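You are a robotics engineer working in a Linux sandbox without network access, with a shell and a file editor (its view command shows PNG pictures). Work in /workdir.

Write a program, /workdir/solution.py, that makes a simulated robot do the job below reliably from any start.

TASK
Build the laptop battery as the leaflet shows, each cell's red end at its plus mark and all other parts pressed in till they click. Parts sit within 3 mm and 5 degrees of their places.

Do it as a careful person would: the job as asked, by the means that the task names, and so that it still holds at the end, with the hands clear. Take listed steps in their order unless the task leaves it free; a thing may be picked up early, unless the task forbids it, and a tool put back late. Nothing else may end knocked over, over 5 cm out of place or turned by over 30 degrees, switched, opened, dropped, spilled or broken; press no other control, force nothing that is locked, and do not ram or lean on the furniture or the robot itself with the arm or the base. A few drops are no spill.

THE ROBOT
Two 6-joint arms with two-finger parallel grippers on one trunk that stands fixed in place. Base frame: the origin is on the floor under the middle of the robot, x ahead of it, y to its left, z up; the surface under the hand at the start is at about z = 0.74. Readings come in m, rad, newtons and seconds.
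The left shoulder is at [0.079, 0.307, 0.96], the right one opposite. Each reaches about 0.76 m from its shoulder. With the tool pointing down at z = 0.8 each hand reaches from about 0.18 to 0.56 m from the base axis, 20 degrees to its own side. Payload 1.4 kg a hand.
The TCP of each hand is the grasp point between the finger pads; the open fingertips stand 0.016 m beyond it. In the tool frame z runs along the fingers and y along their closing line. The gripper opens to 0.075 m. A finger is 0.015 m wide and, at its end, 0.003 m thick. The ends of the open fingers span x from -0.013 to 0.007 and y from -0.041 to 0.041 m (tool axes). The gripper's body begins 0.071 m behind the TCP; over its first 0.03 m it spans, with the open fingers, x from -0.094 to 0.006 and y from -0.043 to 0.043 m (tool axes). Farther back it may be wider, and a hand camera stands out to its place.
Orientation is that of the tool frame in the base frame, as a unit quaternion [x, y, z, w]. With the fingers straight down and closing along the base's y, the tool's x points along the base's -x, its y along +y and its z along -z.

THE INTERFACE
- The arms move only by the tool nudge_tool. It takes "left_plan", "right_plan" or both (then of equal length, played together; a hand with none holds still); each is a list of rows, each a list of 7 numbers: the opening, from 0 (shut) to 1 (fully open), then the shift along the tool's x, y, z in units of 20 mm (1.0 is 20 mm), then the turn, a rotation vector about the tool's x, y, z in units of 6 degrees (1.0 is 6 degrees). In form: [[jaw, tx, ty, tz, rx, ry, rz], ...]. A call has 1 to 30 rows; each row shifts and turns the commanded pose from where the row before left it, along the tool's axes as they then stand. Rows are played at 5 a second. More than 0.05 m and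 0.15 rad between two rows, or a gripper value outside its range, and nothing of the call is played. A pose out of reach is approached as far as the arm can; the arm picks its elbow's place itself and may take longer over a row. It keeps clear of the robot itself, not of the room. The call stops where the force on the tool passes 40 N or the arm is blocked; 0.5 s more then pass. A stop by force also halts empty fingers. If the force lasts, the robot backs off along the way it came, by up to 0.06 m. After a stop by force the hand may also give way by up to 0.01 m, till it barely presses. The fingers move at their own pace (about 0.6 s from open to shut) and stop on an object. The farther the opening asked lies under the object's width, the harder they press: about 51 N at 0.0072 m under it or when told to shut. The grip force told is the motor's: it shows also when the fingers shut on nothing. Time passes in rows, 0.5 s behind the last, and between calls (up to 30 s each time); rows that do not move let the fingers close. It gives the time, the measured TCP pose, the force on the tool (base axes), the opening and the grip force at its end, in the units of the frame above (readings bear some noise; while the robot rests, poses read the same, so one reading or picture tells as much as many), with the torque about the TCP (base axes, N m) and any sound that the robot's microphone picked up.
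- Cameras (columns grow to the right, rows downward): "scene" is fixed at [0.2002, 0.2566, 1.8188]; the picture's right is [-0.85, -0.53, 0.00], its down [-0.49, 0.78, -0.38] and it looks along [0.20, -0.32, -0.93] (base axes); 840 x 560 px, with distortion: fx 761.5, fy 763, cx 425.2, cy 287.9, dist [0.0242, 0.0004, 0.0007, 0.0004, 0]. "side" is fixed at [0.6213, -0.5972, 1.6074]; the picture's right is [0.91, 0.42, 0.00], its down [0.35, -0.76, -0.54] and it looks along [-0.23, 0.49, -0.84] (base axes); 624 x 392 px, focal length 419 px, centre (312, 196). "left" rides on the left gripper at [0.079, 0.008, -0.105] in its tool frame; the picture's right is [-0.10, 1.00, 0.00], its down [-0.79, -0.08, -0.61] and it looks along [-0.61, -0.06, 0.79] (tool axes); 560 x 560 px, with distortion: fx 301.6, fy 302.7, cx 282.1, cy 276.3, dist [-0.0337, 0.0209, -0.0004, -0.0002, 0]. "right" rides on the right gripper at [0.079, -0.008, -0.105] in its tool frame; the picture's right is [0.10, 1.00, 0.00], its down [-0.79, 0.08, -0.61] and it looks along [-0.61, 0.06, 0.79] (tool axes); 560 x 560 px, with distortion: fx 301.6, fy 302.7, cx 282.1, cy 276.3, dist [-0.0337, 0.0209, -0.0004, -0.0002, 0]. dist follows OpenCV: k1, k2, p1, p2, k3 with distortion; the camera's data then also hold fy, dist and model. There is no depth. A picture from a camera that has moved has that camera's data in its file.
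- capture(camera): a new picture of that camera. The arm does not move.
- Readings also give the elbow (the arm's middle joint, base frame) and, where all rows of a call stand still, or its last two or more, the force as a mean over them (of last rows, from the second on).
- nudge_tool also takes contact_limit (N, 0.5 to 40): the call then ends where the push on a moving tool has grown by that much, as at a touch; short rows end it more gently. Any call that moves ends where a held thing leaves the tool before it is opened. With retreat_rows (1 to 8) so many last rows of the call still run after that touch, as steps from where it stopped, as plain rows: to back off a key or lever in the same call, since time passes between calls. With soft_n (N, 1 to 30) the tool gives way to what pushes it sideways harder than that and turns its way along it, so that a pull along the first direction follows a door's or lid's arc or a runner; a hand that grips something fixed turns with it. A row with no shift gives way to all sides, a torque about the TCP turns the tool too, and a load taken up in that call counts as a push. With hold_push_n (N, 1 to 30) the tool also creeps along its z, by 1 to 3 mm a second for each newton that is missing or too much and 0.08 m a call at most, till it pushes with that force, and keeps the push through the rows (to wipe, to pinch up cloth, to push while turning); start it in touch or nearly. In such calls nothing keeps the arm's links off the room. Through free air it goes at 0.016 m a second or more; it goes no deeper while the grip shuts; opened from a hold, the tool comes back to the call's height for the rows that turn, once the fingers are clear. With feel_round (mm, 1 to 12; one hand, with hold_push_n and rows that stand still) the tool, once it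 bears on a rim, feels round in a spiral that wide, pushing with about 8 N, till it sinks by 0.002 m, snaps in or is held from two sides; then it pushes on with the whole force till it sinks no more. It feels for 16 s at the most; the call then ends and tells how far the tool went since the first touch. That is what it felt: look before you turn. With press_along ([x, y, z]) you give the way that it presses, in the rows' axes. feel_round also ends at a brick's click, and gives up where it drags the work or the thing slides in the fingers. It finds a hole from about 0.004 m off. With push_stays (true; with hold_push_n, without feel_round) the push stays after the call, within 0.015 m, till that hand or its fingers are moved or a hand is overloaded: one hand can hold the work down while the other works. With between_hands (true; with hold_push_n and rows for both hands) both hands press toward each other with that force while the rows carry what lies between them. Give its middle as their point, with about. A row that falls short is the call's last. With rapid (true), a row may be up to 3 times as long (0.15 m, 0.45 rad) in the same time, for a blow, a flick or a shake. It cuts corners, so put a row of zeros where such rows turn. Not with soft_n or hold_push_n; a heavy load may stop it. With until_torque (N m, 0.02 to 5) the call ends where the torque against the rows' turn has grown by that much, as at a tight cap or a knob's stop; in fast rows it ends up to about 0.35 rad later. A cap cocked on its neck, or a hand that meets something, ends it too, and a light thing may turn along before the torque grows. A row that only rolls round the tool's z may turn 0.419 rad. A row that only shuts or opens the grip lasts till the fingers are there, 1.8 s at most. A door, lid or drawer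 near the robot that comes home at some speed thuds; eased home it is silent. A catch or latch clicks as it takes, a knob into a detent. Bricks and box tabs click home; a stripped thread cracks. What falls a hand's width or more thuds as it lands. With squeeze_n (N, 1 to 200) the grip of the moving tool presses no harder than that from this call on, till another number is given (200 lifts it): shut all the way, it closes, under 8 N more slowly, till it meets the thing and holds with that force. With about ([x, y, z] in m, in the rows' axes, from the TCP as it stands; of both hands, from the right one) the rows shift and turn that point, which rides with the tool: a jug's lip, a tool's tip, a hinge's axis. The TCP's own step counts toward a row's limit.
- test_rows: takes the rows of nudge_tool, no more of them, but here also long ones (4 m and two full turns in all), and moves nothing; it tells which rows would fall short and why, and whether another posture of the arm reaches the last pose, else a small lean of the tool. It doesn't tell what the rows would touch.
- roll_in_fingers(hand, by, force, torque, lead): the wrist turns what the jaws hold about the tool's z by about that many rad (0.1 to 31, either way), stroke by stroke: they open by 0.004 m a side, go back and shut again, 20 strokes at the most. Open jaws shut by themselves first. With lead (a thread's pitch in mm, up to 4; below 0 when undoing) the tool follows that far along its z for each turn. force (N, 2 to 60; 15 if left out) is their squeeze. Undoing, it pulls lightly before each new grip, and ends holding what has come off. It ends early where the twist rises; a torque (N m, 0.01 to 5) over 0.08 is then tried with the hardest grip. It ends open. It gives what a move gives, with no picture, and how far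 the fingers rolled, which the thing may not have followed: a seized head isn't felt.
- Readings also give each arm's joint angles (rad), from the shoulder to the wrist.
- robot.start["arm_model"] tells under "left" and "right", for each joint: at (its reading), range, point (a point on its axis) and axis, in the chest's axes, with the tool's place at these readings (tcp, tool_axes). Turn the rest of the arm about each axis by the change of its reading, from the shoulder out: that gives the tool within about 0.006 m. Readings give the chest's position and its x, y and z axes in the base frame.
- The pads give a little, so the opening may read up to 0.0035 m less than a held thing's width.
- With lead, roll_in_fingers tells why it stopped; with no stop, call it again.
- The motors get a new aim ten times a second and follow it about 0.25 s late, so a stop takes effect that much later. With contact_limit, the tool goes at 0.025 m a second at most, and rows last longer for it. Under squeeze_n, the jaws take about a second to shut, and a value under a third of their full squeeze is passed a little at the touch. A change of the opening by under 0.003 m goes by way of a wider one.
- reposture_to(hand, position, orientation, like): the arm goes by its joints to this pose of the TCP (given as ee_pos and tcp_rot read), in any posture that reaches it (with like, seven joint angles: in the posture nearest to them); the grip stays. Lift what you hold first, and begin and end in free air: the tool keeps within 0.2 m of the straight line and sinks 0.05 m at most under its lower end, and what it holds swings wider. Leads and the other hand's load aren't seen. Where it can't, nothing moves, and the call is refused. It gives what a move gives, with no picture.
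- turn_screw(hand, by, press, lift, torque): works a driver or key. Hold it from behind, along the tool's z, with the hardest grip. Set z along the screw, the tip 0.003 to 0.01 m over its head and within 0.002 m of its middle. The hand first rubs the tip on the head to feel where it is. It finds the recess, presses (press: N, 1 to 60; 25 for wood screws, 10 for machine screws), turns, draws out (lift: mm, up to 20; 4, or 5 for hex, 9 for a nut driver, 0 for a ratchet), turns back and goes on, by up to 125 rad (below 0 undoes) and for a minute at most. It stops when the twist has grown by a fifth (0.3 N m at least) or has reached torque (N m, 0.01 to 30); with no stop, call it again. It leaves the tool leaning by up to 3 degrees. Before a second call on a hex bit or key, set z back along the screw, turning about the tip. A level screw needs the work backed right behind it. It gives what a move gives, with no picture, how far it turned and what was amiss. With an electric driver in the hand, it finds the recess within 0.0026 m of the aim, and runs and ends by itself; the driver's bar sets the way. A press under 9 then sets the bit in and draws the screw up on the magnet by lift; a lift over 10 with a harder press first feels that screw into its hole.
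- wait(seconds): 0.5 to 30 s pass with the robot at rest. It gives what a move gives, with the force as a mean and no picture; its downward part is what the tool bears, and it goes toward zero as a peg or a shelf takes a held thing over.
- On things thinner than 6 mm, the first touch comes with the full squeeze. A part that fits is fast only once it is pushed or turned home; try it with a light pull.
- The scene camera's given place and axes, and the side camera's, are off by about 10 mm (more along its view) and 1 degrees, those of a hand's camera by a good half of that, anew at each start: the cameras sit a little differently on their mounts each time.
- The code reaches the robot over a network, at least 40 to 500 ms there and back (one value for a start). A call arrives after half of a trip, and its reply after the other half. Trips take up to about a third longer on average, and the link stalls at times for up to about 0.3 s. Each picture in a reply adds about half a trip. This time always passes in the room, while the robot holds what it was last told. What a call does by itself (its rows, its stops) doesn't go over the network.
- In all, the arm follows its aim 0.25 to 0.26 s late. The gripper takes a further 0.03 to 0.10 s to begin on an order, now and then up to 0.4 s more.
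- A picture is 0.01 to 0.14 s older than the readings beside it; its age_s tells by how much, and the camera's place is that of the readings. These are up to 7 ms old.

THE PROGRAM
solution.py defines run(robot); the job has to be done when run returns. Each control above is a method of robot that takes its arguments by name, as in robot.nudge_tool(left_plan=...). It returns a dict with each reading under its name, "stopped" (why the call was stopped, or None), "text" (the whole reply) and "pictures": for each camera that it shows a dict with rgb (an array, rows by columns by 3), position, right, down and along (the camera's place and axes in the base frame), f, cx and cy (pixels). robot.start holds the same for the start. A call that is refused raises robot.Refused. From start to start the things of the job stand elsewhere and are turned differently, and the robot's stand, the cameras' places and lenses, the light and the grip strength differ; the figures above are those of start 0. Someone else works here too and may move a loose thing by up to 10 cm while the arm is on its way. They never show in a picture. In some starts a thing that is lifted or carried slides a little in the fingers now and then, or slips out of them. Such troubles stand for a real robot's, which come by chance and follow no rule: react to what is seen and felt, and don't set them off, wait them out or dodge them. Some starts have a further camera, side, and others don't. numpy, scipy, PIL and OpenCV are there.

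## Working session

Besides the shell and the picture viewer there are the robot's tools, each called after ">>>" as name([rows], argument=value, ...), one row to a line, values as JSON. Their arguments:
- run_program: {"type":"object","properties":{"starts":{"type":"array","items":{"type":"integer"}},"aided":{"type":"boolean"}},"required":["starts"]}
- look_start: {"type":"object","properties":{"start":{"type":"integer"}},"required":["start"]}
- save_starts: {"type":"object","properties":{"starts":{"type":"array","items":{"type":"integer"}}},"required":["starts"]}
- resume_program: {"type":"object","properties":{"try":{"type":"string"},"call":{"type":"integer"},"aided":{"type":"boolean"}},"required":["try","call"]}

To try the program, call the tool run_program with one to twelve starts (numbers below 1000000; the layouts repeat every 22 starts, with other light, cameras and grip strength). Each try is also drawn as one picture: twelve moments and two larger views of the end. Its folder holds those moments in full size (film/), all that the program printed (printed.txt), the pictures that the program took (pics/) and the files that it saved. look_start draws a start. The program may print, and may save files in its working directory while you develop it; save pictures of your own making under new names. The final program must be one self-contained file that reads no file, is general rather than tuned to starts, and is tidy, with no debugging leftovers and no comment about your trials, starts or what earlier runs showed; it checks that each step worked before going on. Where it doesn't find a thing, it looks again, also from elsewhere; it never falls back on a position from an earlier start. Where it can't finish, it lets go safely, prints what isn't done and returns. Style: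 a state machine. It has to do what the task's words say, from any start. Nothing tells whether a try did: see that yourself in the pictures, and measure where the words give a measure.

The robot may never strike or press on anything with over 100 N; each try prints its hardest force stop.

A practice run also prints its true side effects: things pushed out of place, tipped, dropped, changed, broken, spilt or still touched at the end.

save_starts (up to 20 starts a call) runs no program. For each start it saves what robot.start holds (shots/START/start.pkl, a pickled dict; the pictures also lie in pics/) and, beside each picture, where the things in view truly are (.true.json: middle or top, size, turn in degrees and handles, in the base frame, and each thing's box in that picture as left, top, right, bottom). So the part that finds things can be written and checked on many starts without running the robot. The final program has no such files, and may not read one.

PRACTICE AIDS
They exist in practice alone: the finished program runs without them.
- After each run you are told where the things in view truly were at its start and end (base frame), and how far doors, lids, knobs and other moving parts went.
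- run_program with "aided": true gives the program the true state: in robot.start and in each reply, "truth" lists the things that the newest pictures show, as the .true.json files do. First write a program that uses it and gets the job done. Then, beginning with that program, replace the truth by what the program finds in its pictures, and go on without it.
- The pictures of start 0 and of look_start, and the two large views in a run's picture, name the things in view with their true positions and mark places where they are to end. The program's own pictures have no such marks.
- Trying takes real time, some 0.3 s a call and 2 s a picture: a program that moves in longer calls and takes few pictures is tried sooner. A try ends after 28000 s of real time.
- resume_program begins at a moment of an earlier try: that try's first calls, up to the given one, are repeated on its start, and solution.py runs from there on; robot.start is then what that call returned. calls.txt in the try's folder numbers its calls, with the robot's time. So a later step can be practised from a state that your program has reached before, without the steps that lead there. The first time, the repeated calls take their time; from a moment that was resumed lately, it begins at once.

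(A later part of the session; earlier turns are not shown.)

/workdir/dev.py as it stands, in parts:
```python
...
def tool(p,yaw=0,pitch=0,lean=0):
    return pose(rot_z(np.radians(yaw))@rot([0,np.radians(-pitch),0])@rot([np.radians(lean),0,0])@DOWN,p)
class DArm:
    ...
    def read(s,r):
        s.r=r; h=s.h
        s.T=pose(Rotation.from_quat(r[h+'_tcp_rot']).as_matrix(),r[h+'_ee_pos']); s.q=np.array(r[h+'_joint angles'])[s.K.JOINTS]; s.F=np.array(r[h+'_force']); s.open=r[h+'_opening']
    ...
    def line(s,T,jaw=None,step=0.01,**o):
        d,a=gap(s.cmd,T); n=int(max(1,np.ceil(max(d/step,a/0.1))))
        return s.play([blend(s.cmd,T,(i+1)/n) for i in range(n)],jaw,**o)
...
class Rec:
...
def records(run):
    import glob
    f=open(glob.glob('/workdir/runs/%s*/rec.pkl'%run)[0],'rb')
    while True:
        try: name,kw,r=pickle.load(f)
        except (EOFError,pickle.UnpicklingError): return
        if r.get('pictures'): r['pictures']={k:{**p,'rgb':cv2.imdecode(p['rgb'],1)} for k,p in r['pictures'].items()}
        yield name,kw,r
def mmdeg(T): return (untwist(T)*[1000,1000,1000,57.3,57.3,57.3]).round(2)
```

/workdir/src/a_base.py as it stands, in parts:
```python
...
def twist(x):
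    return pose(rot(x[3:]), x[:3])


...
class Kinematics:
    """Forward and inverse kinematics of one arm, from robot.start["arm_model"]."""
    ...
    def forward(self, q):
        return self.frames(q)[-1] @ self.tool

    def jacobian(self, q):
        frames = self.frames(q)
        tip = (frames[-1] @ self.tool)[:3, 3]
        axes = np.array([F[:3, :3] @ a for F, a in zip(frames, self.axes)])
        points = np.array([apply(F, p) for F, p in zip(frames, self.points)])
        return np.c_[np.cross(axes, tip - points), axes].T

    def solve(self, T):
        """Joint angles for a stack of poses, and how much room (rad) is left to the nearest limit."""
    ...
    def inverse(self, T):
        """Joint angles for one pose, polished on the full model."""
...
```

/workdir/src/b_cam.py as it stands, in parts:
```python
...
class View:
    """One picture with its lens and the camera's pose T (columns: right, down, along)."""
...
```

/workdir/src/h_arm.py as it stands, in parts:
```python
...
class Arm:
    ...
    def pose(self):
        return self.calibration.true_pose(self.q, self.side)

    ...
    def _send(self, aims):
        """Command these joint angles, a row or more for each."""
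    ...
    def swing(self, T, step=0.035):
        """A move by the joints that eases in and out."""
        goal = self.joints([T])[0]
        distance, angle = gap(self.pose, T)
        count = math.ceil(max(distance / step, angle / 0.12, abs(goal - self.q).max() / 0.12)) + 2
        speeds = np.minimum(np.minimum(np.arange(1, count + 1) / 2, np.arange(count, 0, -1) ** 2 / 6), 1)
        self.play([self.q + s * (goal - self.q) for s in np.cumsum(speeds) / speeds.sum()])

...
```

```bash
cd /workdir; export OMP_NUM_THREADS=1; cat > t2.py <<'E'
exec(open('dev.py').read())
import sys
def calls(run,h='right'):
    out=[]
    for i,(n,kw,r) in enumerate(records(run)):
        if n=='start':
            K=Kinematics(r['arm_model'][h],pose(np.array(r['chest axes']).T,r['chest position'])); cmd=K.tool.copy(); q=K.at.copy(); tm=inv(K.tool)@View(r['pictures'][h]).told; continue
        if n=='capture' and kw['camera']==h and out:
            q=K.inverse(View(r['pictures'][h]).told@inv(tm))[0]; out[-1]['qpic']=q
        if n=='nudge_tool' and h+'_plan' in kw:
            aims=[K.inverse(cmd)[0]]
            for row in kw[h+'_plan']:
                cmd=cmd@twist(np.r_[np.array(row[1:4])*0.02,np.radians(6)*np.array(row[4:])]); cmd[:3,3]=np.round(cmd[:3,3],4); aims.append(K.inverse(cmd)[0])
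            q1=K.inverse(pose(Rotation.from_quat(r[h+'_tcp_rot']).as_matrix(),r[h+'_ee_pos']))[0]
            out.append(dict(i=i,q0=q,q1=q1,qj=np.array(r[h+'_joint angles'])[K.JOINTS],aims=np.array(aims),F=np.array(r[h+'_force']),z=r[h+'_ee_pos'][2])); q=q1
    return K,out
if __name__=='__main__':
    K,C=calls('010')
    np.set_printoptions(precision=1)
    for c in C[12:75]:
        print(c['i'],len(c['aims'])-1,'dq',(c['q1']-c['q0'])*1e3,'lag',(c['aims'][-1]-c['q1'])*1e3,'last',(c['aims'][-1]-c['aims'][-2])[:3]*1e3,'pic',((c['qpic']-c['q1'])*1e3)[:4] if 'qpic' in c else '')
E
python t2.py
```

```text
23 3 dq [  3.6  23.7  11.  -32.4  -3.7  13.2] lag [  3.9   9.5  12.1 -12.5  -5.2   2.3] last [0.3 2.4 1.4] pic 
24 5 dq [ -2.8   9.6   3.5 -16.8   1.4  -6.8] lag [  1.9   9.8  18.2 -16.8   5.1  -2.5] last [0.  0.5 0.8] pic [-0.1  0.7 -0.4  0.4]
26 5 dq [ -3.2  10.8  20.8 -30.   -5.2   7.3] lag [-2.7 13.4  5.2 -9.  -3.1  0.4] last [-4.9  2.9  2.2] pic 
27 3 dq [  0.1  -4.4 -19.8  26.9   1.1   0. ] lag [ -0.5 -26.1   2.1   2.7  -2.2  -1. ] last [ 0.1 -1.8 -0.4] pic 
28 3 dq [ -1.5  -2.7 -26.7  30.9   3.7  -1.5] lag [ -4.9 -30.1   7.   -2.    4.4  -9.3] last [-0.2 -1.5 -2. ] pic 
29 4 dq [  0.4   0.6  11.  -20.4  -0.9  -7.5] lag [ -0.3 -22.   24.9 -21.   -0.3  -3.1] last [ 0.1 -0.3  2.1] pic [ 0.1  0.  -0.1 -0.3]
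31 6 dq [  2.1   1.4  17.4 -22.3   1.2   6. ] lag [ -1.9  22.5  18.4 -23.1  -1.9   2.8] last [0.2 2.2 3.1] pic 
32 3 dq [  0.3  -5.5 -16.5  30.2  -1.    0.3] lag [ -0.8 -27.6   2.2  -3.3   0.   -1.9] last [ 0.  -1.3 -1.3] pic 
33 2 dq [  3.5 -14.5  10.   -7.   -2.   -2.4] lag [  3.9 -24.1  21.9  -9.7   1.1   1. ] last [ 0.6 -3.2  3. ] pic 
34 5 dq [  2.3   9.6  21.7 -21.8   2.7   2.2] lag [ 3.3 11.7 11.5 -9.3  4.2  4.5] last [-0.   0.3  1.2] pic [-0.3 -1.8  2.7 -1.8]
36 4 dq [ -5.7  18.5  -4.2 -10.3  -3.    1. ] lag [ -1.    9.9  10.5 -16.   -4.8   4.7] last [-0.4  4.4 -0.4] pic 
37 3 dq [  1.8 -21.5  -6.4  14.1   3.2  -0.1] lag [ -2.3 -16.6  -4.3  10.1  -4.2  -1.6] last [ 0.  -1.4 -1.2] pic 
38 2 dq [ -6.1   4.5 -30.3  32.7  -4.8  -4.1] lag [-4.2 13.8 -3.1  7.3 -3.  -5.4] last [-0.7  1.6 -6.7] pic 
39 5 dq [  4.7  12.   17.1 -21.9   7.9   2.6] lag [ 1.6 13.9  7.8 -8.1  0.5  3.3] last [0.1 0.7 0.4] pic [-0.5  0.2  2.7 -0.7]
41 4 dq [  3.3   6.2 -10.4   4.9  -2.   -1. ] lag [  3.7  22.    6.4 -32.3  -8.1  -8.2] last [ 0.7  3.9 -0.3] pic 
42 3 dq [ -1.6  -7.5 -11.4  27.8   0.8   0.4] lag [  1.1 -27.9  -1.3  -0.4  -1.8  -2.1] last [ 0.  -1.3 -1.3] pic 
43 2 dq [  3.9 -25.1  25.4 -15.6  -0.5   2. ] lag [  4.5 -23.5  20.2 -16.6  -8.5   3.8] last [ 0.3 -4.9  5.9] pic 
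44 6 dq [ -1.3  18.3  10.5 -20.6  -1.   -1.4] lag [  1.5   7.1  21.1 -18.   -7.6  -0.3] last [0.1 0.4 1. ] pic [-0.3 -1.7  3.4 -3.7]
46 4 dq [ 1.4 -0.1  2.  -1.9  0.9  1.2] lag [ -0.9  20.4  25.7 -36.9  -2.3   4.2] last [0.2 1.9 3.1] pic 
47 3 dq [ -0.6 -23.5  -3.6  27.1  -0.   -0.6] lag [  0.  -14.3  -9.3  -0.1  -0.9  -1.3] last [ 0.  -1.3 -1.3] pic 
48 2 dq [ -6.5  18.  -39.8   7.8  -3.2  -6.3] lag [-5.7 20.8 -8.6  6.2 -4.9 -5.3] last [-1.6  5.1 -8.6] pic 
49 7 dq [ -4.8  16.3  20.1 -29.3   1.6   1.1] lag [-2.7 18.3  2.3 -2.5  5.5  5.1] last [ 0.   1.2 -0.4] pic [-0.1 -0.   0.1  0.9]
51 4 dq [  6.9   6.3 -10.8  -0.4   1.3  -0.6] lag [  3.   27.3  -3.  -22.4   4.9  -0.6] last [ 1.3  4.5 -1.8] pic 
52 3 dq [ -0.3  -7.  -21.5  32.9   0.4   1.7] lag [ -0.3 -28.7   5.6  -5.3  -1.4  -3. ] last [ 0.  -1.3 -1.3] pic 
53 2 dq [  7.5 -18.5  25.4  -9.6  -1.1   3.5] lag [  3.2 -22.4  17.5 -13.1  -0.4   4.3] last [ 1.3 -3.5  4.9] pic 
54 5 dq [ -4.8  19.   12.1 -22.8  -1.1  -0.9] lag [ -2.4  10.1  15.4 -10.5   0.5   0.1] last [-0.1  0.3  1.1] pic [-0.2 -1.7  1.1  0.7]
56 3 dq [ -1.1  15.    4.9 -17.5   0.9   2.3] lag [ -5.5   8.7  16.5 -13.7  -1.2   2.8] last [-0.4  3.3  2. ] pic 
57 3 dq [  3.   -4.6 -18.2  26.1   3.    1. ] lag [ -3.7 -33.9   4.2  -1.   -4.   -2.3] last [ 0.  -1.4 -1.2] pic 
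58 3 dq [ -4.6 -30.4  12.5  10.9  -1.5  -4.6] lag [ -8.3 -24.8  10.6   2.4  -8.2  -9.9] last [-0.5 -3.1  0.6] pic 
59 5 dq [ -3.3  13.   16.  -24.6   0.4  -1.3] lag [ -6.4  14.5   0.7  -6.5  -8.9 -10.1] last [-0.3  0.8  0.1] pic [-0.2  1.4 -1.6  0.6]
61 4 dq [  3.8   9.6   1.3 -11.9  -2.   -4.1] lag [  1.1  17.2  -5.8 -15.3  -6.9  -5.4] last [ 0.3  3.4 -0.9] pic 
62 3 dq [ -1.1 -14.1  -7.7  22.6   1.9  -1.1] lag [ -0.4 -26.5  -3.8   2.6  -2.8  -0.9] last [ 0.  -1.4 -1.2] pic 
63 3 dq [ 10.6  -3.8 -24.5  23.   -2.3   8.6] lag [  2.9 -26.9  -0.4  -1.8  -6.5   6.4] last [ 0.7 -0.7 -2.6] pic 
64 5 dq [ -4.1  21.6  16.9 -28.8   2.7   5.9] lag [-3.9  4.4  8.5 -6.1 -3.4  1.7] last [-0.   0.5  0.7] pic [ 0.7  1.3 -3.   2.7]
66 2 dq [ -1.2  -3.    7.7 -11.9   0.8  -8.8] lag [ -6.7 -25.5  13.7 -18.5  -8.8  -3.6] last [-0.7 -1.5  4.4] pic 
67 3 dq [  0.5 -13.5  -7.   17.5   3.3   0.5] lag [ -2.2 -26.5  -7.2   9.2  -4.3  -2. ] last [ 0.  -1.3 -1.3] pic 
68 3 dq [-12.  -21.3   0.3  11.4  -2.8  -8. ] lag [ -5.4 -21.9   2.8   4.2  -9.8  -5. ] last [-0.9 -1.8 -0.1] pic 
69 6 dq [  4.4  16.2  18.7 -26.8  -0.9   6.3] lag [  1.4  12.3   3.6  -3.6 -10.3   2.4] last [0.2 0.7 0.4] pic [ 1.1  0.6 -1.1  1.5]
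71 4 dq [  4.7  11.7   6.7 -18.7   1.8   0. ] lag [  0.6  13.5   4.6  -6.8 -12.3  -8.8] last [0.3 3.3 0.4] pic 
72 3 dq [  0.1 -17.   -0.2  19.8   1.1   0.1] lag [ -1.7 -22.8 -15.2   9.4  -2.7  -1.2] last [ 0.1 -1.7 -0.5] pic 
73 3 dq [  6.8   0.1 -42.7  33.3  -7.1   4.8] lag [ 3.5 -6.1 -2.   4.4 -6.1  8.2] last [ 0.8  0.  -3.8] pic 
74 5 dq [  0.4  14.8  15.7 -23.9   6.    6.3] lag [-1.5  9.4  9.5 -7.6  1.2  3.3] last [-0.1  0.5  1.3] pic [-1.   0.5 -1.6  0.9]
76 5 dq [ -2.6  12.8  10.2 -19.1  -0.3   0.8] lag [ -5.2  10.9   9.9 -14.2  -1.4 -10.4] last [-0.3  2.7  2.1] pic 
77 3 dq [  2.6  -9.8 -18.   28.5   1.9   0.6] lag [ -4.3 -29.3   0.9   3.   -2.9  -1.1] last [-0.  -1.3 -1.3] pic 
78 3 dq [ -3.6 -17.8   0.9   8.9   0.9 -53.6] lag [ -7.1 -25.6   1.7   5.6  -9.9 -12.1] last [-0.4 -2.1 -0. ] pic 
79 5 dq [ -3.2  12.1  18.9 -29.8  -2.6  -3.2] lag [ -6.7  12.3   0.8   0.2  -7.7 -11. ] last [-0.2  0.6  0.6] pic [-0.2  0.6 -1.   1.3]
81 4 dq [ 2.3 12.4  0.8 -5.9 -0.9 -2.9] lag [ -3.6  13.2   7.5 -15.1  -7.4  -7.8] last [-0.   3.6  0.3] pic 
82 3 dq [  1.6 -15.9  -2.6  24.3   4.3  -0.4] lag [ -3.3 -25.3 -12.4   7.1  -5.4  -1.4] last [-0.  -1.3 -1.3] pic 
83 3 dq [ -9.4 -17.3  -2.1   4.   -0.7  48.7] lag [ -6.  -20.7 -13.6   9.5 -11.2   8.6] last [-0.6 -1.3 -1.1] pic [-0.4 -0.1 -0.5  1.5]
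85 5 dq [  6.6  21.9  -2.  -14.6   0.6   8.8] lag [ -1.4   8.9  -6.8 -10.7 -12.    3.5] last [ 0.1  1.3 -0.4] pic [-0.5 -0.4 -0.  -0.4]
87 6 dq [ -3.2  11.8  21.1 -38.7  -5.4  -0.9] lag [-4.5 25.1  6.  -8.9 -3.4 -0.9] last [-0.3 13.1  6.7] pic 
88 2 dq [-0.1  3.1 -2.7  3.6  4.9  1.9] lag [-7.1 42.1  2.7 -9.2 11.7  4.6] last [ 0.  0. -0.] pic 
89 2 dq [ -1.6   6.4 -10.3   8.8  -4.   -3.6] lag [ -5.4  51.   20.2 -28.1   6.4  -7.2] last [ 0. -0.  0.] pic 
90 2 dq [ 4.3 -6.   9.5 -9.2  2.2  4.4] lag [  0.   38.4  31.7 -42.9  22.9   3.7] last [-0. -0.  0.] pic 
91 2 dq [ -3.4   8.8 -10.8   9.    1.5  -3.5] lag [ -6.5  73.7  33.5 -44.6  10.5  -8.5] last [ 0. -0.  0.] pic 
92 2 dq [  2.3  -7.8  12.2 -11.5  -1.5   2.4] lag [ -3.8  57.8  39.8 -53.7  15.1   4.5] last [ 0. -0.  0.] pic 
93 2 dq [-3.7  0.9  0.9  0.1 -0.7 -1.7] lag [ -5.1  84.1  29.5 -46.2  19.   -1.7] last [ 0. -0.  0.] pic 
94 2 dq [ 6.2 -1.  -2.7  2.6  2.6  2.2] lag [ -1.5  47.8  22.8 -35.6  17.1   4.1] last [-0. -0.  0.] pic 
95 2 dq [-4.8 -0.7  0.1 -0.1 -1.9 -2.8] lag [ -6.3  45.   13.3 -22.4   5.8  -8.2] last [-0. -0.  0.] pic 
96 2 dq [ 4.   5.1 -9.1 10.3 -0.3  4. ] lag [ -5.5  41.6  15.1 -22.6   1.4   3.3] last [ 0. -0.  0.] pic 
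97 2 dq [-5.  -1.8 -1.7  0.9 -1.1 -5. ] lag [ -5.4  -0.9  26.2 -31.    6.4  -7. ] last [0. 0. 0.] pic 
98 2 dq [ 5.6 -0.4 -0.5  0.8  0.   3.6] lag [ -1.3 -10.6  21.8 -25.1   3.3   4.8] last [ 0.  0. -0.] pic 
99 2 dq [-4.3  0.  -0.9  0.9 -0.  -0.3] lag [ -6.7 -20.8  17.7 -19.3   0.2 -10.2] last [0. 0. 0.] pic 
```

```bash
cd /workdir; export OMP_NUM_THREADS=1; cat > t3.py <<'E'
exec(open('t2.py').read().split("if __name__")[0])
K,C=calls('010')
d=np.array([(c['qj']-c['qpic'])*1e3 for c in C if 'qpic' in c]); print('qj-qpic',d.mean(0),d.std(0))
d=np.array([(c['q1']-c['qpic'])*1e3 for c in C if 'qpic' in c]); print('q1-qpic',d.mean(0),d.std(0))
d=np.array([(K.forward(c['q1'])[:3,3]-K.forward(c['qpic'])[:3,3])*1e3 for c in C if 'qpic' in c]); print('pos',d.mean(0),d.std(0))
for n,kw,r in records('010'):
    if n=='capture': print({k:v for k,v in r['pictures']['right'].items() if k!='rgb'}, r.keys()); break
E
python t3.py
cat > solution.py <<'E'
exec(open('/workdir/exp1.py').read())
def run(robot):
    robot=Rec(robot); A=Arm(robot,'right'); rng=np.random.default_rng(0)
    S=np.array([7,26,15,12,9,9])*1e-3; c=np.array([0,-4,3,-3,0,0])*1e-3
    for T in (tool([.45,-.1,.86],0),tool([.40,-.2,.86],-60,15)):
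        A.swing(T); q0=A.q.copy()
        for k in range(110):
            D=S*rng.uniform(0.6,3.2,6)*np.where(rng.random(6)<0.5-np.clip((A.q-q0)/S/6,-.5,.5),1,-1)
            A._send([A.q+c+D])
E
```

```text
qj-qpic [-1.4361  0.7957 -1.8719  0.3474 -0.1877 -1.0748] [1.7171 1.6024 3.1882 1.2849 0.6673 1.5241]
q1-qpic [-1.0349  2.0548 -3.9546  1.1658 -0.2523 -1.0042] [1.6238 2.0547 4.3174 2.2224 0.7814 1.6818]
pos [ 0.7269 -0.1605 -0.0194] [0.6498 0.4653 0.2181]
{'position': array([ 0.3209, -0.1672,  1.0061]), 'right': array([-0.1002,  0.9949,  0.0019]), 'down': array([0.7864, 0.0781, 0.6128]), 'along': array([ 0.6095,  0.0629, -0.7903]), 'f': 301.6, 'cx': 282.1, 'cy': 276.3, 'fy': 302.7, 'dist': array([-0.0337,  0.0209, -0.0004, -0.0002,  0.    ]), 'model': 'radial', 'age_s': 0.015} dict_keys(['stopped', 'text', 'taken', 'truth', 'pictures'])
```

>>> run_program(starts=[0], aided=true)

```text
start 0: the program ran to its end; ended at 182 s after 222 calls; force stops 0; side effects: none; picture: runs/011_start0/film.png
truly, at the start (base frame, m): green cell middle [0.304, 0.064, 0.749], turned 171.0 degrees; green cell middle [0.314, -0.044, 0.749], turned -85.0 degrees; green cell middle [0.434, 0.125, 0.753], turned -90.0 degrees; green cell middle [0.476, 0.125, 0.753], turned -90.0 degrees; green cell middle [0.518, 0.125, 0.753], turned -90.0 degrees; green cell middle [0.683, 0.191, 0.749], turned 89.0 degrees; orange contact plate middle [0.373, -0.202, 0.749], turned 42.0 degrees; orange contact plate middle [0.392, -0.037, 0.749], turned 162.0 degrees; orange contact plate middle [0.542, -0.192, 0.749], turned 68.0 degrees; orange contact plate middle [0.317, -0.175, 0.749], turned 106.0 degrees; green protection board middle [0.506, -0.289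, 0.748], turned 63.0 degrees; white connector block middle [0.528, -0.008, 0.749], turned -97.0 degrees; blue charge gauge middle [0.392, -0.277, 0.748], turned -4.0 degrees; yellow heat sensor middle [0.507, 0.188, 0.748], turned -55.0 degrees; black battery lid middle [0.594, -0.05, 0.749], turned -87.0 degrees; red locking tab middle [0.287, -0.219, 0.748], turned 129.0 degrees
truly, at the end (base frame, m): green cell middle [0.304, 0.064, 0.749], turned 171.0 degrees; green cell middle [0.314, -0.044, 0.749], turned -85.0 degrees; green cell middle [0.434, 0.125, 0.753], turned -90.0 degrees; green cell middle [0.476, 0.125, 0.753], turned -90.0 degrees; green cell middle [0.518, 0.125, 0.753], turned -90.0 degrees; green cell middle [0.683, 0.191, 0.749], turned 89.0 degrees; orange contact plate middle [0.373, -0.202, 0.749], turned 42.0 degrees; orange contact plate middle [0.392, -0.037, 0.749], turned 162.0 degrees; orange contact plate middle [0.542, -0.192, 0.749], turned 68.0 degrees; orange contact plate middle [0.317, -0.175, 0.749], turned 106.0 degrees; green protection board middle [0.506, -0.289, 0.748], turned 63.0 degrees; white connector block middle [0.528, -0.008, 0.749], turned -97.0 degrees; blue charge gauge middle [0.392, -0.277, 0.748], turned -4.0 degrees; yellow heat sensor middle [0.507, 0.188, 0.748], turned -55.0 degrees; black battery lid middle [0.594, -0.05, 0.749], turned -87.0 degrees; red locking tab middle [0.287, -0.219, 0.748], turned 129.0 degrees
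```

```bash
cd /workdir; export OMP_NUM_THREADS=1; cat > t3.py <<'E'
exec(open('dev.py').read())
h='right'
for i,(n,kw,r) in enumerate(records('010')):
    if n=='start':
        K=Kinematics(r['arm_model'][h],pose(np.array(r['chest axes']).T,r['chest position'])); tm=inv(K.tool)@View(r['pictures'][h]).told; print(r['arm_model'][h],r[h+'_ee_pos'],tm[:3,3]); continue
    if n=='capture':
        Tp=View(r['pictures'][h]).told@inv(tm); T=pose(Rotation.from_quat(last[h+'_tcp_rot']).as_matrix(),last[h+'_ee_pos']); Tq=K.forward(np.array(last[h+'_joint angles'])[K.JOINTS])
        if i<130: print(i,mmdeg(inv(T)@Tp),mmdeg(inv(T)@Tq))
    else: last=r
E
python t3.py
```

```text
{'at': [0.15237, 0.05934, 0.0, 1.84516, 1.22941, 1.56277, 0.15237], 'range': [[-2.58309, 3.01942], [-1.53589, 2.05949], [0.0, 0.0], [0.03491, 3.05433], [-1.53589, 1.53589], [0.03491, 3.10669], [-2.05949, 2.05949]], 'point': [[0.06, -0.3, -0.0409], [0.0798, -0.2969, 0.0], [0.0798, -0.2969, 0.0], [0.0952, -0.2946, 0.2635], [0.3435, -0.2564, 0.24], [0.3831, -0.2504, 0.1663], [0.3443, -0.2561, 0.1307]], 'axis': [[0.0, 0.0, 1.0], [-0.1518, 0.9884, 0.0], [0.0, 0.0, 0.0], [-0.1518, 0.9884, 0.0], [-0.1518, 0.9884, 0.0], [-0.9884, -0.1518, -0.0077], [0.0064, 0.0091, -0.9999]], 'slides': [False, False, False, False, False, False, False], 'tcp': [0.3011, -0.2549, -0.0006], 'tool_axes': [[-1.0, 0.0, -0.0064], [0.0, 1.0, 0.0091], [0.0064, 0.0091, -0.9999]]} [0.3008, -0.2551, 0.9593] [ 0.0801 -0.0081 -0.1054]
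2 [-0.16  0.06  0.33  0.06 -0.03  0.05] [ 0.2  -0.33  0.44  0.12  0.    0.02]
4 [-0.4   1.34  0.13 -0.01  0.11  0.08] [0.59 0.42 0.06 0.01 0.1  0.17]
6 [ 0.05  0.47 -0.46  0.01 -0.08  0.04] [ 0.12  0.19 -0.13 -0.02 -0.11  0.05]
8 [-0.13  0.23 -0.36 -0.03 -0.02 -0.02] [ 0.69 -0.46  0.35  0.05  0.06  0.02]
10 [-1.23 -0.43 -0.66 -0.08 -0.04  0.1 ] [-0.05  0.31 -0.72 -0.11 -0.03  0.05]
12 [-0.55  1.28 -0.04 -0.13  0.13 -0.04] [ 0.96  0.07 -0.1  -0.04  0.15  0.02]
14 [-1.06 -0.39 -0.2  -0.07 -0.02 -0.02] [ 0.01 -0.4  -0.17 -0.02  0.06  0.01]
16 [-0.78 -1.02  0.11 -0.   -0.08 -0.04] [-0.2   0.25 -0.4  -0.08 -0.11 -0.01]
20 [-0.69 -0.64 -0.02 -0.02 -0.02  0.01] [-0.23  0.24 -0.38 -0.09 -0.01  0.  ]
22 [ 0.17 -0.23 -0.12  0.04  0.03 -0.09] [ 0.27 -0.84 -0.03  0.02  0.09  0.02]
25 [ 0.04 -0.08  0.17  0.01  0.03 -0.03] [ 0.1  -0.31 -0.11  0.04  0.    0.02]
30 [-0.09  0.03  0.01  0.01 -0.03  0.  ] [ 0.26  0.41 -0.64 -0.04 -0.06  0.02]
35 [ 0.1  -0.18 -0.15 -0.03 -0.04 -0.04] [ 0.49 -0.48  0.28  0.03  0.01  0.02]
40 [ 0.72 -0.2   0.62 -0.02  0.15  0.13] [ 0.12 -0.13 -0.51 -0.08  0.03  0.02]
45 [-0.08 -0.08  0.13 -0.05 -0.1   0.01] [ 0.09 -0.24  0.01 -0.06 -0.09  0.02]
50 [ 0.21 -0.12 -0.01  0.03  0.05  0.09] [ 0.14 -0.51 -0.19  0.04  0.04  0.08]
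55 [ 0.19 -0.18 -0.49  0.01  0.01  0.03] [ 0.08 -0.64 -0.55  0.03 -0.03  0.02]
60 [-0.2  -0.06  0.22  0.01  0.01 -0.  ] [ 0.02 -0.07  0.5   0.04  0.   -0.03]
65 [ 0.04  0.39 -0.18 -0.    0.06 -0.02] [ 0.2  -0.04  0.1   0.04  0.05 -0.03]
70 [ 0.26  0.37 -0.02  0.03  0.05 -0.08] [ 0.31  0.22 -0.14  0.04  0.03 -0.03]
75 [-0.31 -0.15 -0.17 -0.07  0.02  0.03] [-0.05  0.23 -0.07 -0.1  -0.02  0.02]
80 [ 0.06 -0.15 -0.01  0.02  0.05 -0.05] [ 0.78  0.03  0.    0.03  0.13 -0.03]
84 [ 0.16 -0.14 -0.21 -0.03  0.07 -0.01] [ 0.63 -0.51  0.05  0.01  0.16 -0.03]
86 [-0.2  -0.04 -0.15 -0.05 -0.03 -0.01] [ 0.37 -0.02 -0.04 -0.04 -0.02 -0.03]
119 [-0.28 -0.21 -0.13  0.03 -0.05  0.05] [ 0.44 -0.6   0.13  0.09  0.02  0.08]
121 [-0.17 -0.14 -0.25  0.01  0.01  0.  ] [-0.5  -0.44 -0.28  0.03 -0.11  0.02]
125 [ 0.01 -0.11 -0.1  -0.03 -0.03  0.05] [-0.01 -0.14 -0.15  0.01 -0.09  0.02]
127 [-1.28  1.73  0.02 -0.08  0.01 -0.1 ] [ 0.87  0.65  0.58 -0.15  0.04  0.04]
```

```bash
cd /workdir; export OMP_NUM_THREADS=1; cat > plot.py <<'E'
import numpy as np,cv2
def scatter(series,w=620,h=440,title='',xl=None,yl=None,lines=False):
    im=np.full((h,w,3),255,np.uint8); X=np.concatenate([np.asarray(s[0],float) for s in series]); Y=np.concatenate([np.asarray(s[1],float) for s in series])
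    x0,x1=xl or (X.min(),X.max()); y0,y1=yl or (Y.min(),Y.max()); dx=(x1-x0)*.05+1e-9; dy=(y1-y0)*.05+1e-9; x0-=dx;x1+=dx;y0-=dy;y1+=dy
    px=lambda x,y:(int(40+(x-x0)/(x1-x0)*(w-50)),int(h-25-(y-y0)/(y1-y0)*(h-45)))
    def ticks(a,b):
        s=10**np.floor(np.log10((b-a)/4)); s*=[1,2,2,5,5,5,5,10,10,10][int((b-a)/4/s)-1] if (b-a)/s>10 else 1
        return np.arange(np.ceil(a/s),np.floor(b/s)+1)*s
    for t in ticks(x0,x1): cv2.line(im,px(t,y0),px(t,y1),(220,)*3 if abs(t)>1e-9 else (120,)*3); cv2.putText(im,'%g'%round(t,6),(px(t,y0)[0]-10,h-8),0,.38,(0,0,0))
    for t in ticks(y0,y1): cv2.line(im,px(x0,t),px(x1,t),(220,)*3 if abs(t)>1e-9 else (120,)*3); cv2.putText(im,'%g'%round(t,6),(2,px(x0,t)[1]+4),0,.38,(0,0,0))
    cols=[(200,0,0),(0,0,220),(0,150,0),(200,0,200),(0,150,200),(90,90,90)]
    for s,c in zip(series,cols*9):
        P=[px(x,y) for x,y in zip(s[0],s[1])]
        for p in P: cv2.circle(im,p,2,c,-1)
        if lines:
            for a,b in zip(P,P[1:]): cv2.line(im,a,b,c)
    cv2.putText(im,title,(45,14),0,.5,(0,0,0)); return im
def save(ims,cols,name='v/a.png'):
    ims=list(ims)
    while len(ims)%cols: ims.append(ims[0]*0+255)
    cv2.imwrite('/workdir/'+name,np.vstack([np.hstack(ims[i:i+cols]) for i in range(0,len(ims),cols)]))
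E
cat > t3.py <<'E'
exec(open('t2.py').read().split("if __name__")[0])
from plot import *
K,C=calls('011')
ims=[]
for j in range(6):
    ser=[]
    for a,b in ((2,111),(113,222)):
        D=np.array([C[k]['aims'][-1][j]-C[k-1]['qj'][j] for k in range(a,b)])*1e3; L=np.array([C[k]['aims'][-1][j]-C[k]['qj'][j] for k in range(a,b)])*1e3
        ser.append((D,L))
    ims.append(scatter(ser,title='joint %d: lag after vs demand'%(j+1)))
save(ims,3)
E
python t3.py
```

```text
(no output)
```

View /workdir/v/a.png

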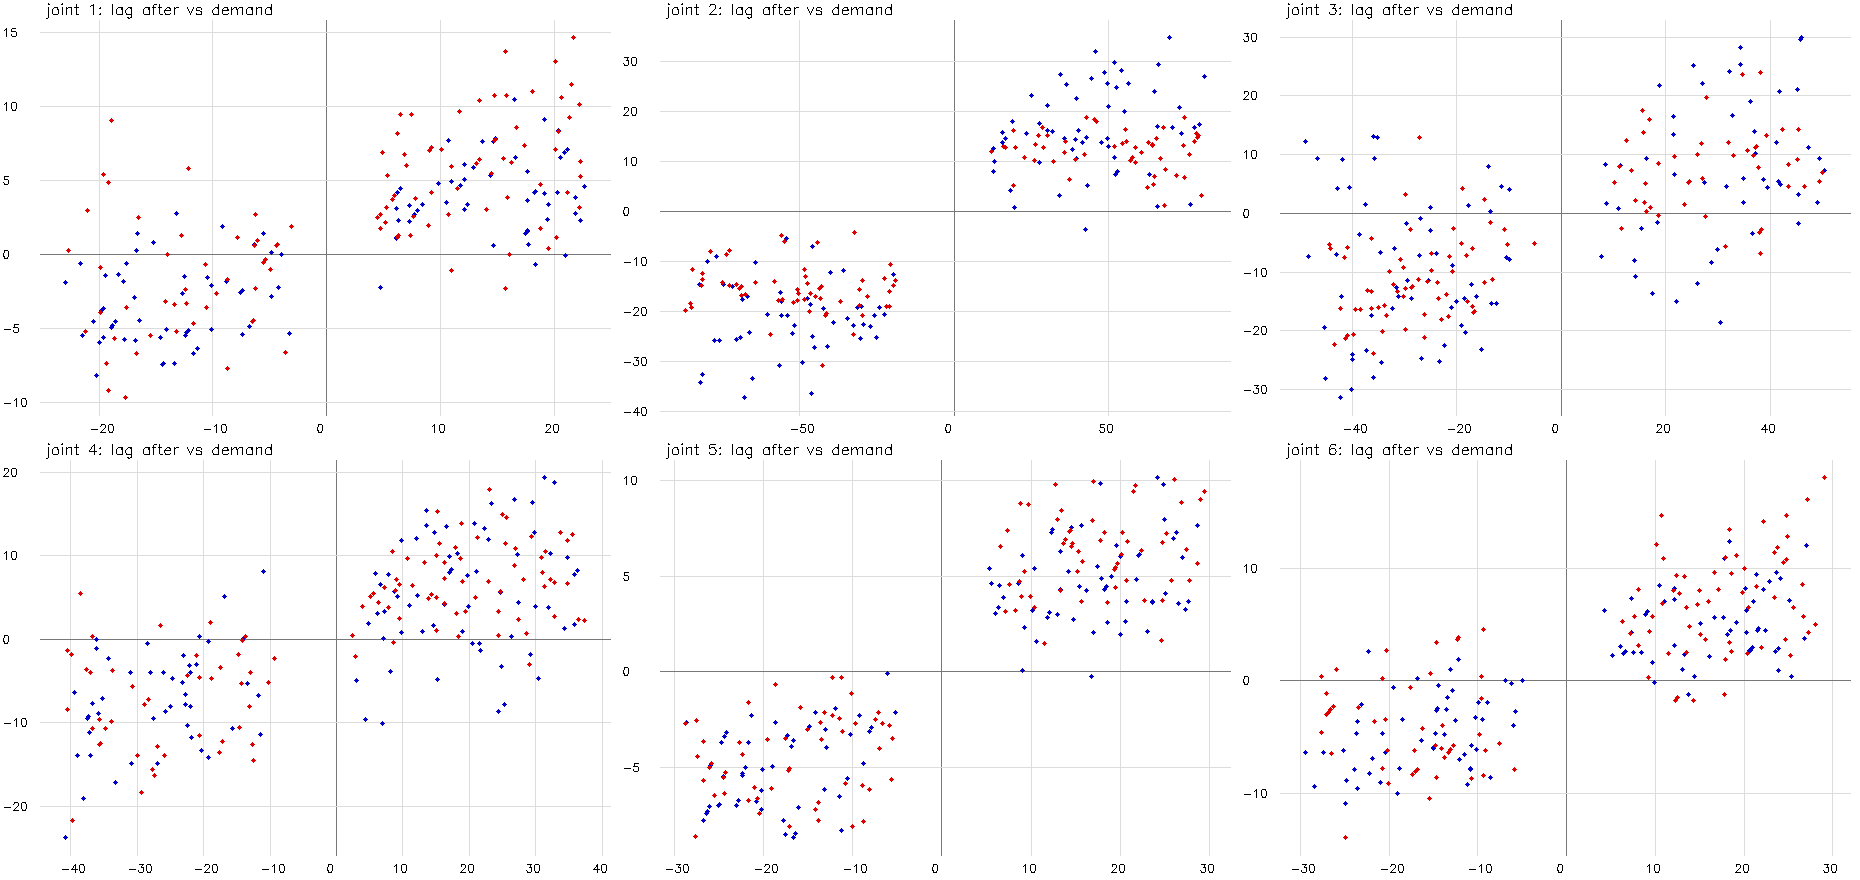

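```bash
cd /workdir; export OMP_NUM_THREADS=1; cat > t3.py <<'E'
exec(open('t2.py').read().split("if __name__")[0])
from plot import *
K,C=calls('011')
np.set_printoptions(precision=2)
ims=[]
for a,b in ((3,111),(114,222)):
    D=np.array([C[k]['aims'][-1]-C[k-1]['qj'] for k in range(a,b)])*1e3; L=np.array([C[k]['aims'][-1]-C[k]['qj'] for k in range(a,b)])*1e3
    dA=np.array([C[k]['aims'][-1]-C[k]['aims'][0] for k in range(a,b)])*1e3
    R=np.zeros_like(L)
    for j in range(6):
        X=np.c_[np.ones(len(D)),np.sign(D[:,j])]; c=np.linalg.lstsq(X,L[:,j],rcond=None)[0]; R[:,j]=L[:,j]-X@c
        X2=np.c_[X,D,dA]; c2=np.linalg.lstsq(X2,L[:,j],rcond=None)[0]
        print(j,c,R[:,j].std().round(1),(L[:,j]-X2@c2).std().round(1),c2[2:])
    print(np.corrcoef(R.T)); J=K.jacobian(C[a]['qj']); E=R@J.T; print('cart std',E.std(0)); print('autocorr',[np.corrcoef(E[1:,k],E[:-1,k])[0,1].round(2) for k in range(6)])
    ims.append(scatter([(np.arange(len(E)),E[:,k]) for k in range(3)],lines=True,w=930))
    ims.append(scatter([(np.arange(len(E)),E[:,k]) for k in range(3,6)],lines=True,w=930))
save(ims,2)
E
python t3.py
```

```text
0 [0.39 3.68] 2.6 2.4 [ 0.05 -0.01  0.01  0.01  0.02  0.15  0.06  0.01 -0.01 -0.01 -0.01 -0.13]
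1 [-2.37 18.83] 7.9 6.9 [ 0.07 -0.1  -0.23  0.01 -0.01  0.   -0.06  0.15  0.25 -0.02  0.07  0.  ]
2 [-1.38  8.23] 12.1 9.7 [-0.27 -0.08  0.58 -0.14  0.04 -0.16  0.28  0.04 -0.35  0.16 -0.08  0.13]
3 [-0.93  6.35] 6.7 5.3 [-0.   -0.03 -0.18  0.4   0.01  0.07 -0.04  0.05  0.17 -0.18 -0.   -0.08]
4 [-0.15  4.83] 2.1 1.8 [-0.04 -0.02 -0.03 -0.    0.19  0.05  0.01  0.01  0.02  0.02 -0.09 -0.04]
5 [0.11 4.8 ] 3.2 2.8 [ 0.02 -0.02 -0.02 -0.02 -0.1   0.34 -0.05  0.01  0.03  0.    0.09 -0.16]
[[ 1.   -0.05  0.03  0.01  0.22  0.61]
 [-0.05  1.   -0.71  0.61 -0.07 -0.05]
 [ 0.03 -0.71  1.   -0.8   0.1  -0.  ]
 [ 0.01  0.61 -0.8   1.    0.03  0.05]
 [ 0.22 -0.07  0.1   0.03  1.    0.27]
 [ 0.61 -0.05 -0.    0.05  0.27  1.  ]]
cart std [1.77 1.3  2.27 3.71 6.51 2.59]
autocorr [np.float64(0.25), np.float64(0.29), np.float64(0.17), np.float64(-0.09), np.float64(-0.03), np.float64(-0.02)]
0 [2.02 3.73] 3.8 3.0 [ 0.49  0.02 -0.02 -0.03  0.07  0.12 -0.32 -0.02  0.    0.03 -0.06 -0.12]
1 [-1.69 13.74] 4.4 3.7 [ 0.18 -0.11 -0.11  0.13  0.   -0.07 -0.17  0.08  0.12 -0.09  0.02  0.06]
2 [-1.77  9.39] 7.1 5.4 [-0.02  0.01  0.33 -0.3   0.01  0.09  0.09 -0.02 -0.19  0.23 -0.02 -0.1 ]
3 [-0.29  7.13] 5.2 4.2 [ 0.09 -0.07 -0.18  0.23  0.01 -0.06 -0.14  0.07  0.18 -0.12 -0.    0.08]
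4 [0.87 5.27] 2.1 1.9 [-0.04  0.02  0.03 -0.04  0.16  0.    0.   -0.02 -0.03  0.03 -0.09  0.  ]
5 [1.45 5.56] 4.3 3.5 [ 0.3   0.01  0.01 -0.05  0.03  0.25 -0.31 -0.   -0.    0.08  0.01 -0.13]
[[ 1.    0.    0.04  0.06  0.29  0.68]
 [ 0.    1.   -0.56  0.28 -0.09  0.1 ]
 [ 0.04 -0.56  1.   -0.74  0.05  0.05]
 [ 0.06  0.28 -0.74  1.   -0.03  0.06]
 [ 0.29 -0.09  0.05 -0.03  1.    0.25]
 [ 0.68  0.1   0.05  0.06  0.25  1.  ]]
cart std [1.49 1.33 1.49 2.22 4.31 3.21]
autocorr [np.float64(0.38), np.float64(0.55), np.float64(0.5), np.float64(-0.08), np.float64(0.07), np.float64(-0.13)]
```

View /workdir/v/a.png

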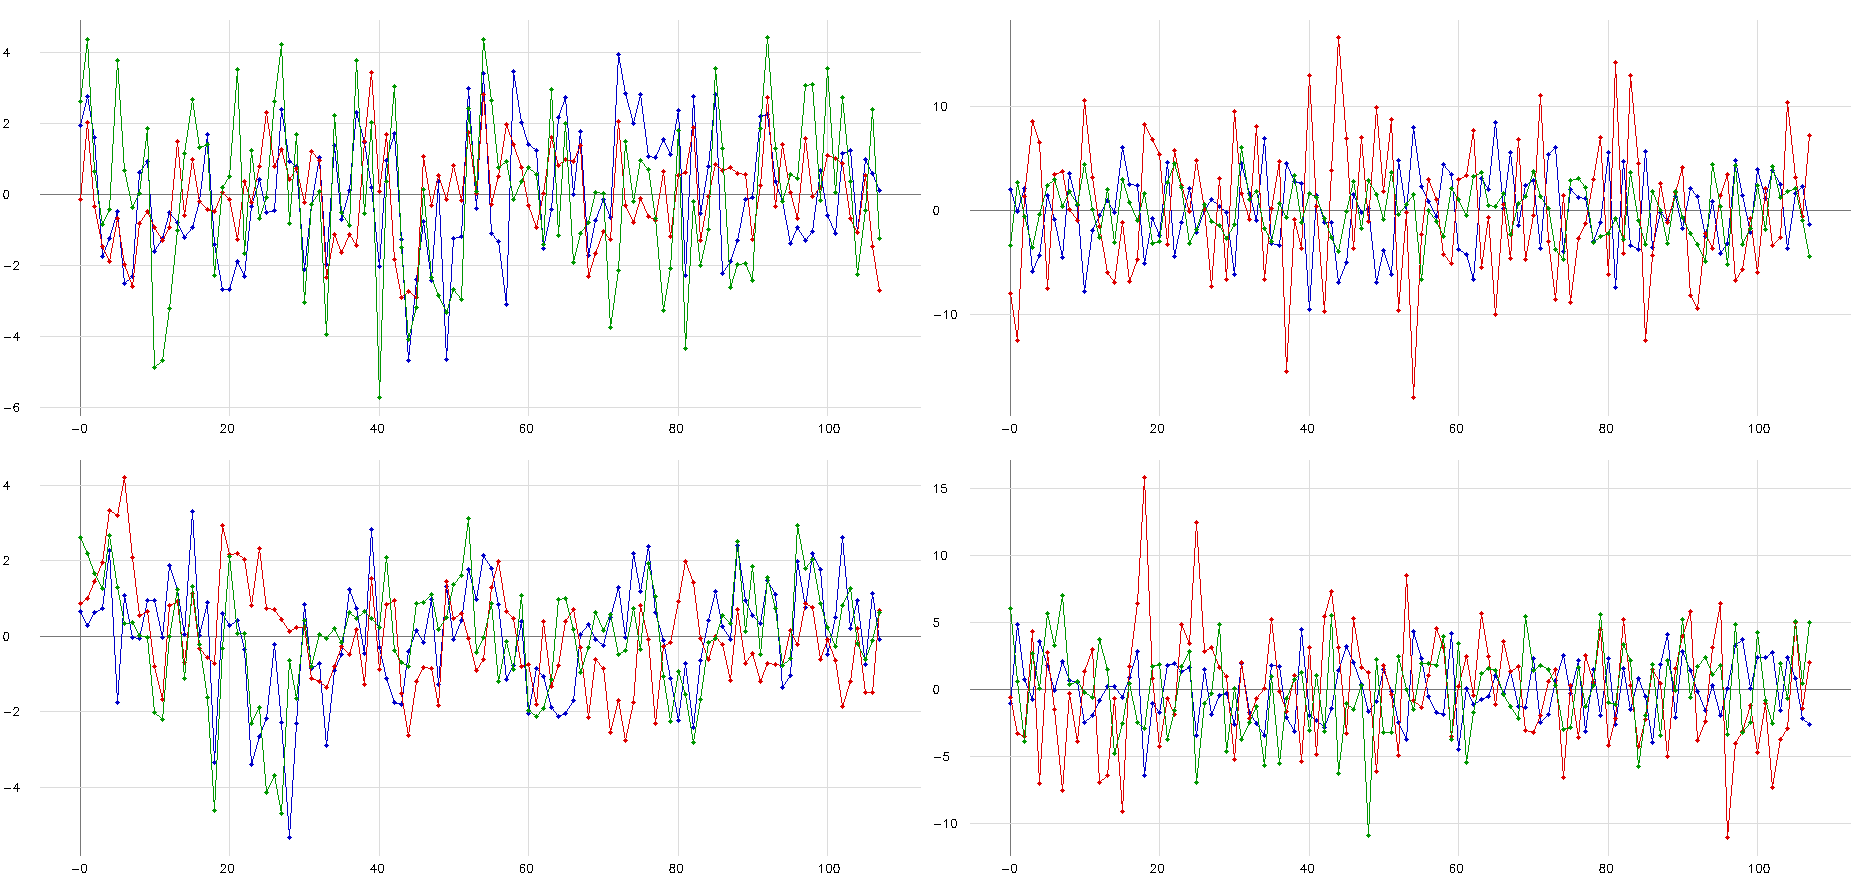

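```bash
cd /workdir; export OMP_NUM_THREADS=1; cat > t3.py <<'E'
exec(open('t2.py').read().split("if __name__")[0])
from plot import *
K,C=calls('011')
np.set_printoptions(precision=2)
ims=[]
for a,b in ((3,111),(114,222)):
    ks=range(a,b)
    L=np.array([C[k]['aims'][-1]-C[k]['qj'] for k in ks])*1e3; dq=np.array([C[k]['qj']-C[k-1]['qj'] for k in ks])*1e3
    Ji=np.array([np.linalg.inv(K.jacobian(C[k]['qj']))[:,:3] for k in ks])
    sg=np.sign(dq); Wt=(abs(dq)>np.array([2,5,4,3,2,2]))/np.array([1,2.5,2,1.5,1.5,1.5])
    n=np.zeros((len(L),3))
    for it in range(30):
        Y=L+np.einsum('kjc,kc->kj',Ji,n); cs=[np.linalg.lstsq(np.c_[np.ones(len(L)),sg[:,j]]*Wt[:,j:j+1],Y[:,j]*Wt[:,j],rcond=None)[0] for j in range(6)]; cs=np.array(cs)
        R=L-cs[:,0]-cs[:,1]*sg
        n=np.array([-np.linalg.solve((Ji[k].T*Wt[k]**2)@Ji[k]+np.eye(3)/9,(Ji[k].T*Wt[k]**2)@R[k]) for k in range(len(L))])
    res=(R+np.einsum('kjc,kc->kj',Ji,n)); print(cs.T,'res',[res[Wt[:,j]>0,j].std().round(1) for j in range(6)],'n',n.std(0))
    step=np.array([(K.forward(C[k]['aims'][-1])-K.forward(C[k]['aims'][0]))[:3,3] for k in ks])*1e3
    lagp=np.array([(K.forward(C[k]['aims'][0])-K.forward(C[k-1]['qj']))[:3,3] for k in ks])*1e3
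    for name,X in (('step',step),('prev lag',lagp),('prev n',np.roll(n,1,0)),('all',np.c_[step,lagp,np.roll(n,1,0),np.roll(step,1,0),np.roll(lagp,1,0),np.roll(n,2,0)])):
        X=np.c_[X,np.ones(len(X))]; c=np.linalg.lstsq(X,n,rcond=None)[0]; print(name,(n-X@c).std(0)); print(c.T)
    ims.append(scatter([(np.arange(len(n)),n[:,k]) for k in range(3)],lines=True,w=1800))
save(ims,1)
E
python t3.py
```

```text
[[ 0.37 -2.59 -1.25 -1.2  -0.16  0.32]
 [ 3.89 18.1   7.44  6.13  4.83  4.58]] res [np.float64(0.9), np.float64(3.0), np.float64(2.0), np.float64(1.1), np.float64(2.1), np.float64(1.9)] n [1.34 1.23 1.42]
step [1.31 1.23 1.4 ]
[[-0.   -0.01  0.01 -0.11]
 [ 0.01  0.01 -0.   -0.02]
 [-0.02  0.02 -0.   -0.07]]
prev lag [1.27 1.22 1.41]
[[-0.12 -0.11  0.02 -0.04]
 [ 0.01 -0.06  0.    0.  ]
 [ 0.01  0.06  0.   -0.1 ]]
prev n [1.18 1.13 1.3 ]
[[ 0.49  0.    0.09 -0.05]
 [-0.05  0.4  -0.05 -0.02]
 [ 0.06  0.04  0.42 -0.03]]
all [1.09 1.06 1.2 ]
[[-0.01 -0.02  0.01  0.02 -0.15  0.02  0.56 -0.13  0.14  0.    0.01 -0.01  0.01  0.01  0.01 -0.04 -0.02 -0.05 -0.03]
 [ 0.03  0.02 -0.01 -0.05 -0.15 -0.02 -0.13  0.27 -0.14  0.02  0.08  0.    0.05  0.08 -0.01  0.14  0.04  0.09  0.04]
 [-0.02  0.04  0.   -0.02 -0.01 -0.01 -0.02  0.1   0.29 -0.    0.02  0.02 -0.03  0.01  0.04  0.03 -0.13  0.21 -0.05]]
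[[ 2.22 -1.77 -1.86 -0.1   0.86  1.6 ]
 [ 3.73 13.3  10.29  6.45  5.14  4.99]] res [np.float64(1.2), np.float64(1.8), np.float64(1.2), np.float64(0.7), np.float64(2.1), np.float64(2.6)] n [1.27 1.44 1.13]
step [1.23 1.42 1.11]
[[ 0.02  0.02 -0.   -0.03]
 [ 0.    0.04 -0.   -0.03]
 [-0.    0.03 -0.   -0.03]]
prev lag [1.19 1.27 1.1 ]
[[-0.07  0.07 -0.05  0.05]
 [ 0.04 -0.32  0.03  0.24]
 [-0.03  0.01 -0.04  0.05]]
prev n [1.1  1.16 0.99]
[[ 0.36 -0.09  0.23 -0.01]
 [-0.17  0.56  0.1  -0.01]
 [ 0.02 -0.03  0.46 -0.01]]
all [0.93 1.04 0.88]
[[ 0.02  0.03 -0.01 -0.05  0.16 -0.01  0.5   0.04  0.16  0.01 -0.06 -0.01 -0.01 -0.01  0.02 -0.18 -0.    0.17 -0.13]
 [ 0.    0.    0.01  0.11 -0.05 -0.02 -0.17  0.5   0.11 -0.03 -0.02  0.01 -0.03 -0.17  0.02  0.28 -0.03 -0.06  0.16]
 [-0.01  0.02  0.    0.03  0.08 -0.13  0.13  0.07  0.24 -0.02 -0.04  0.04 -0.03 -0.1   0.06 -0.11 -0.18  0.23  0.12]]
```

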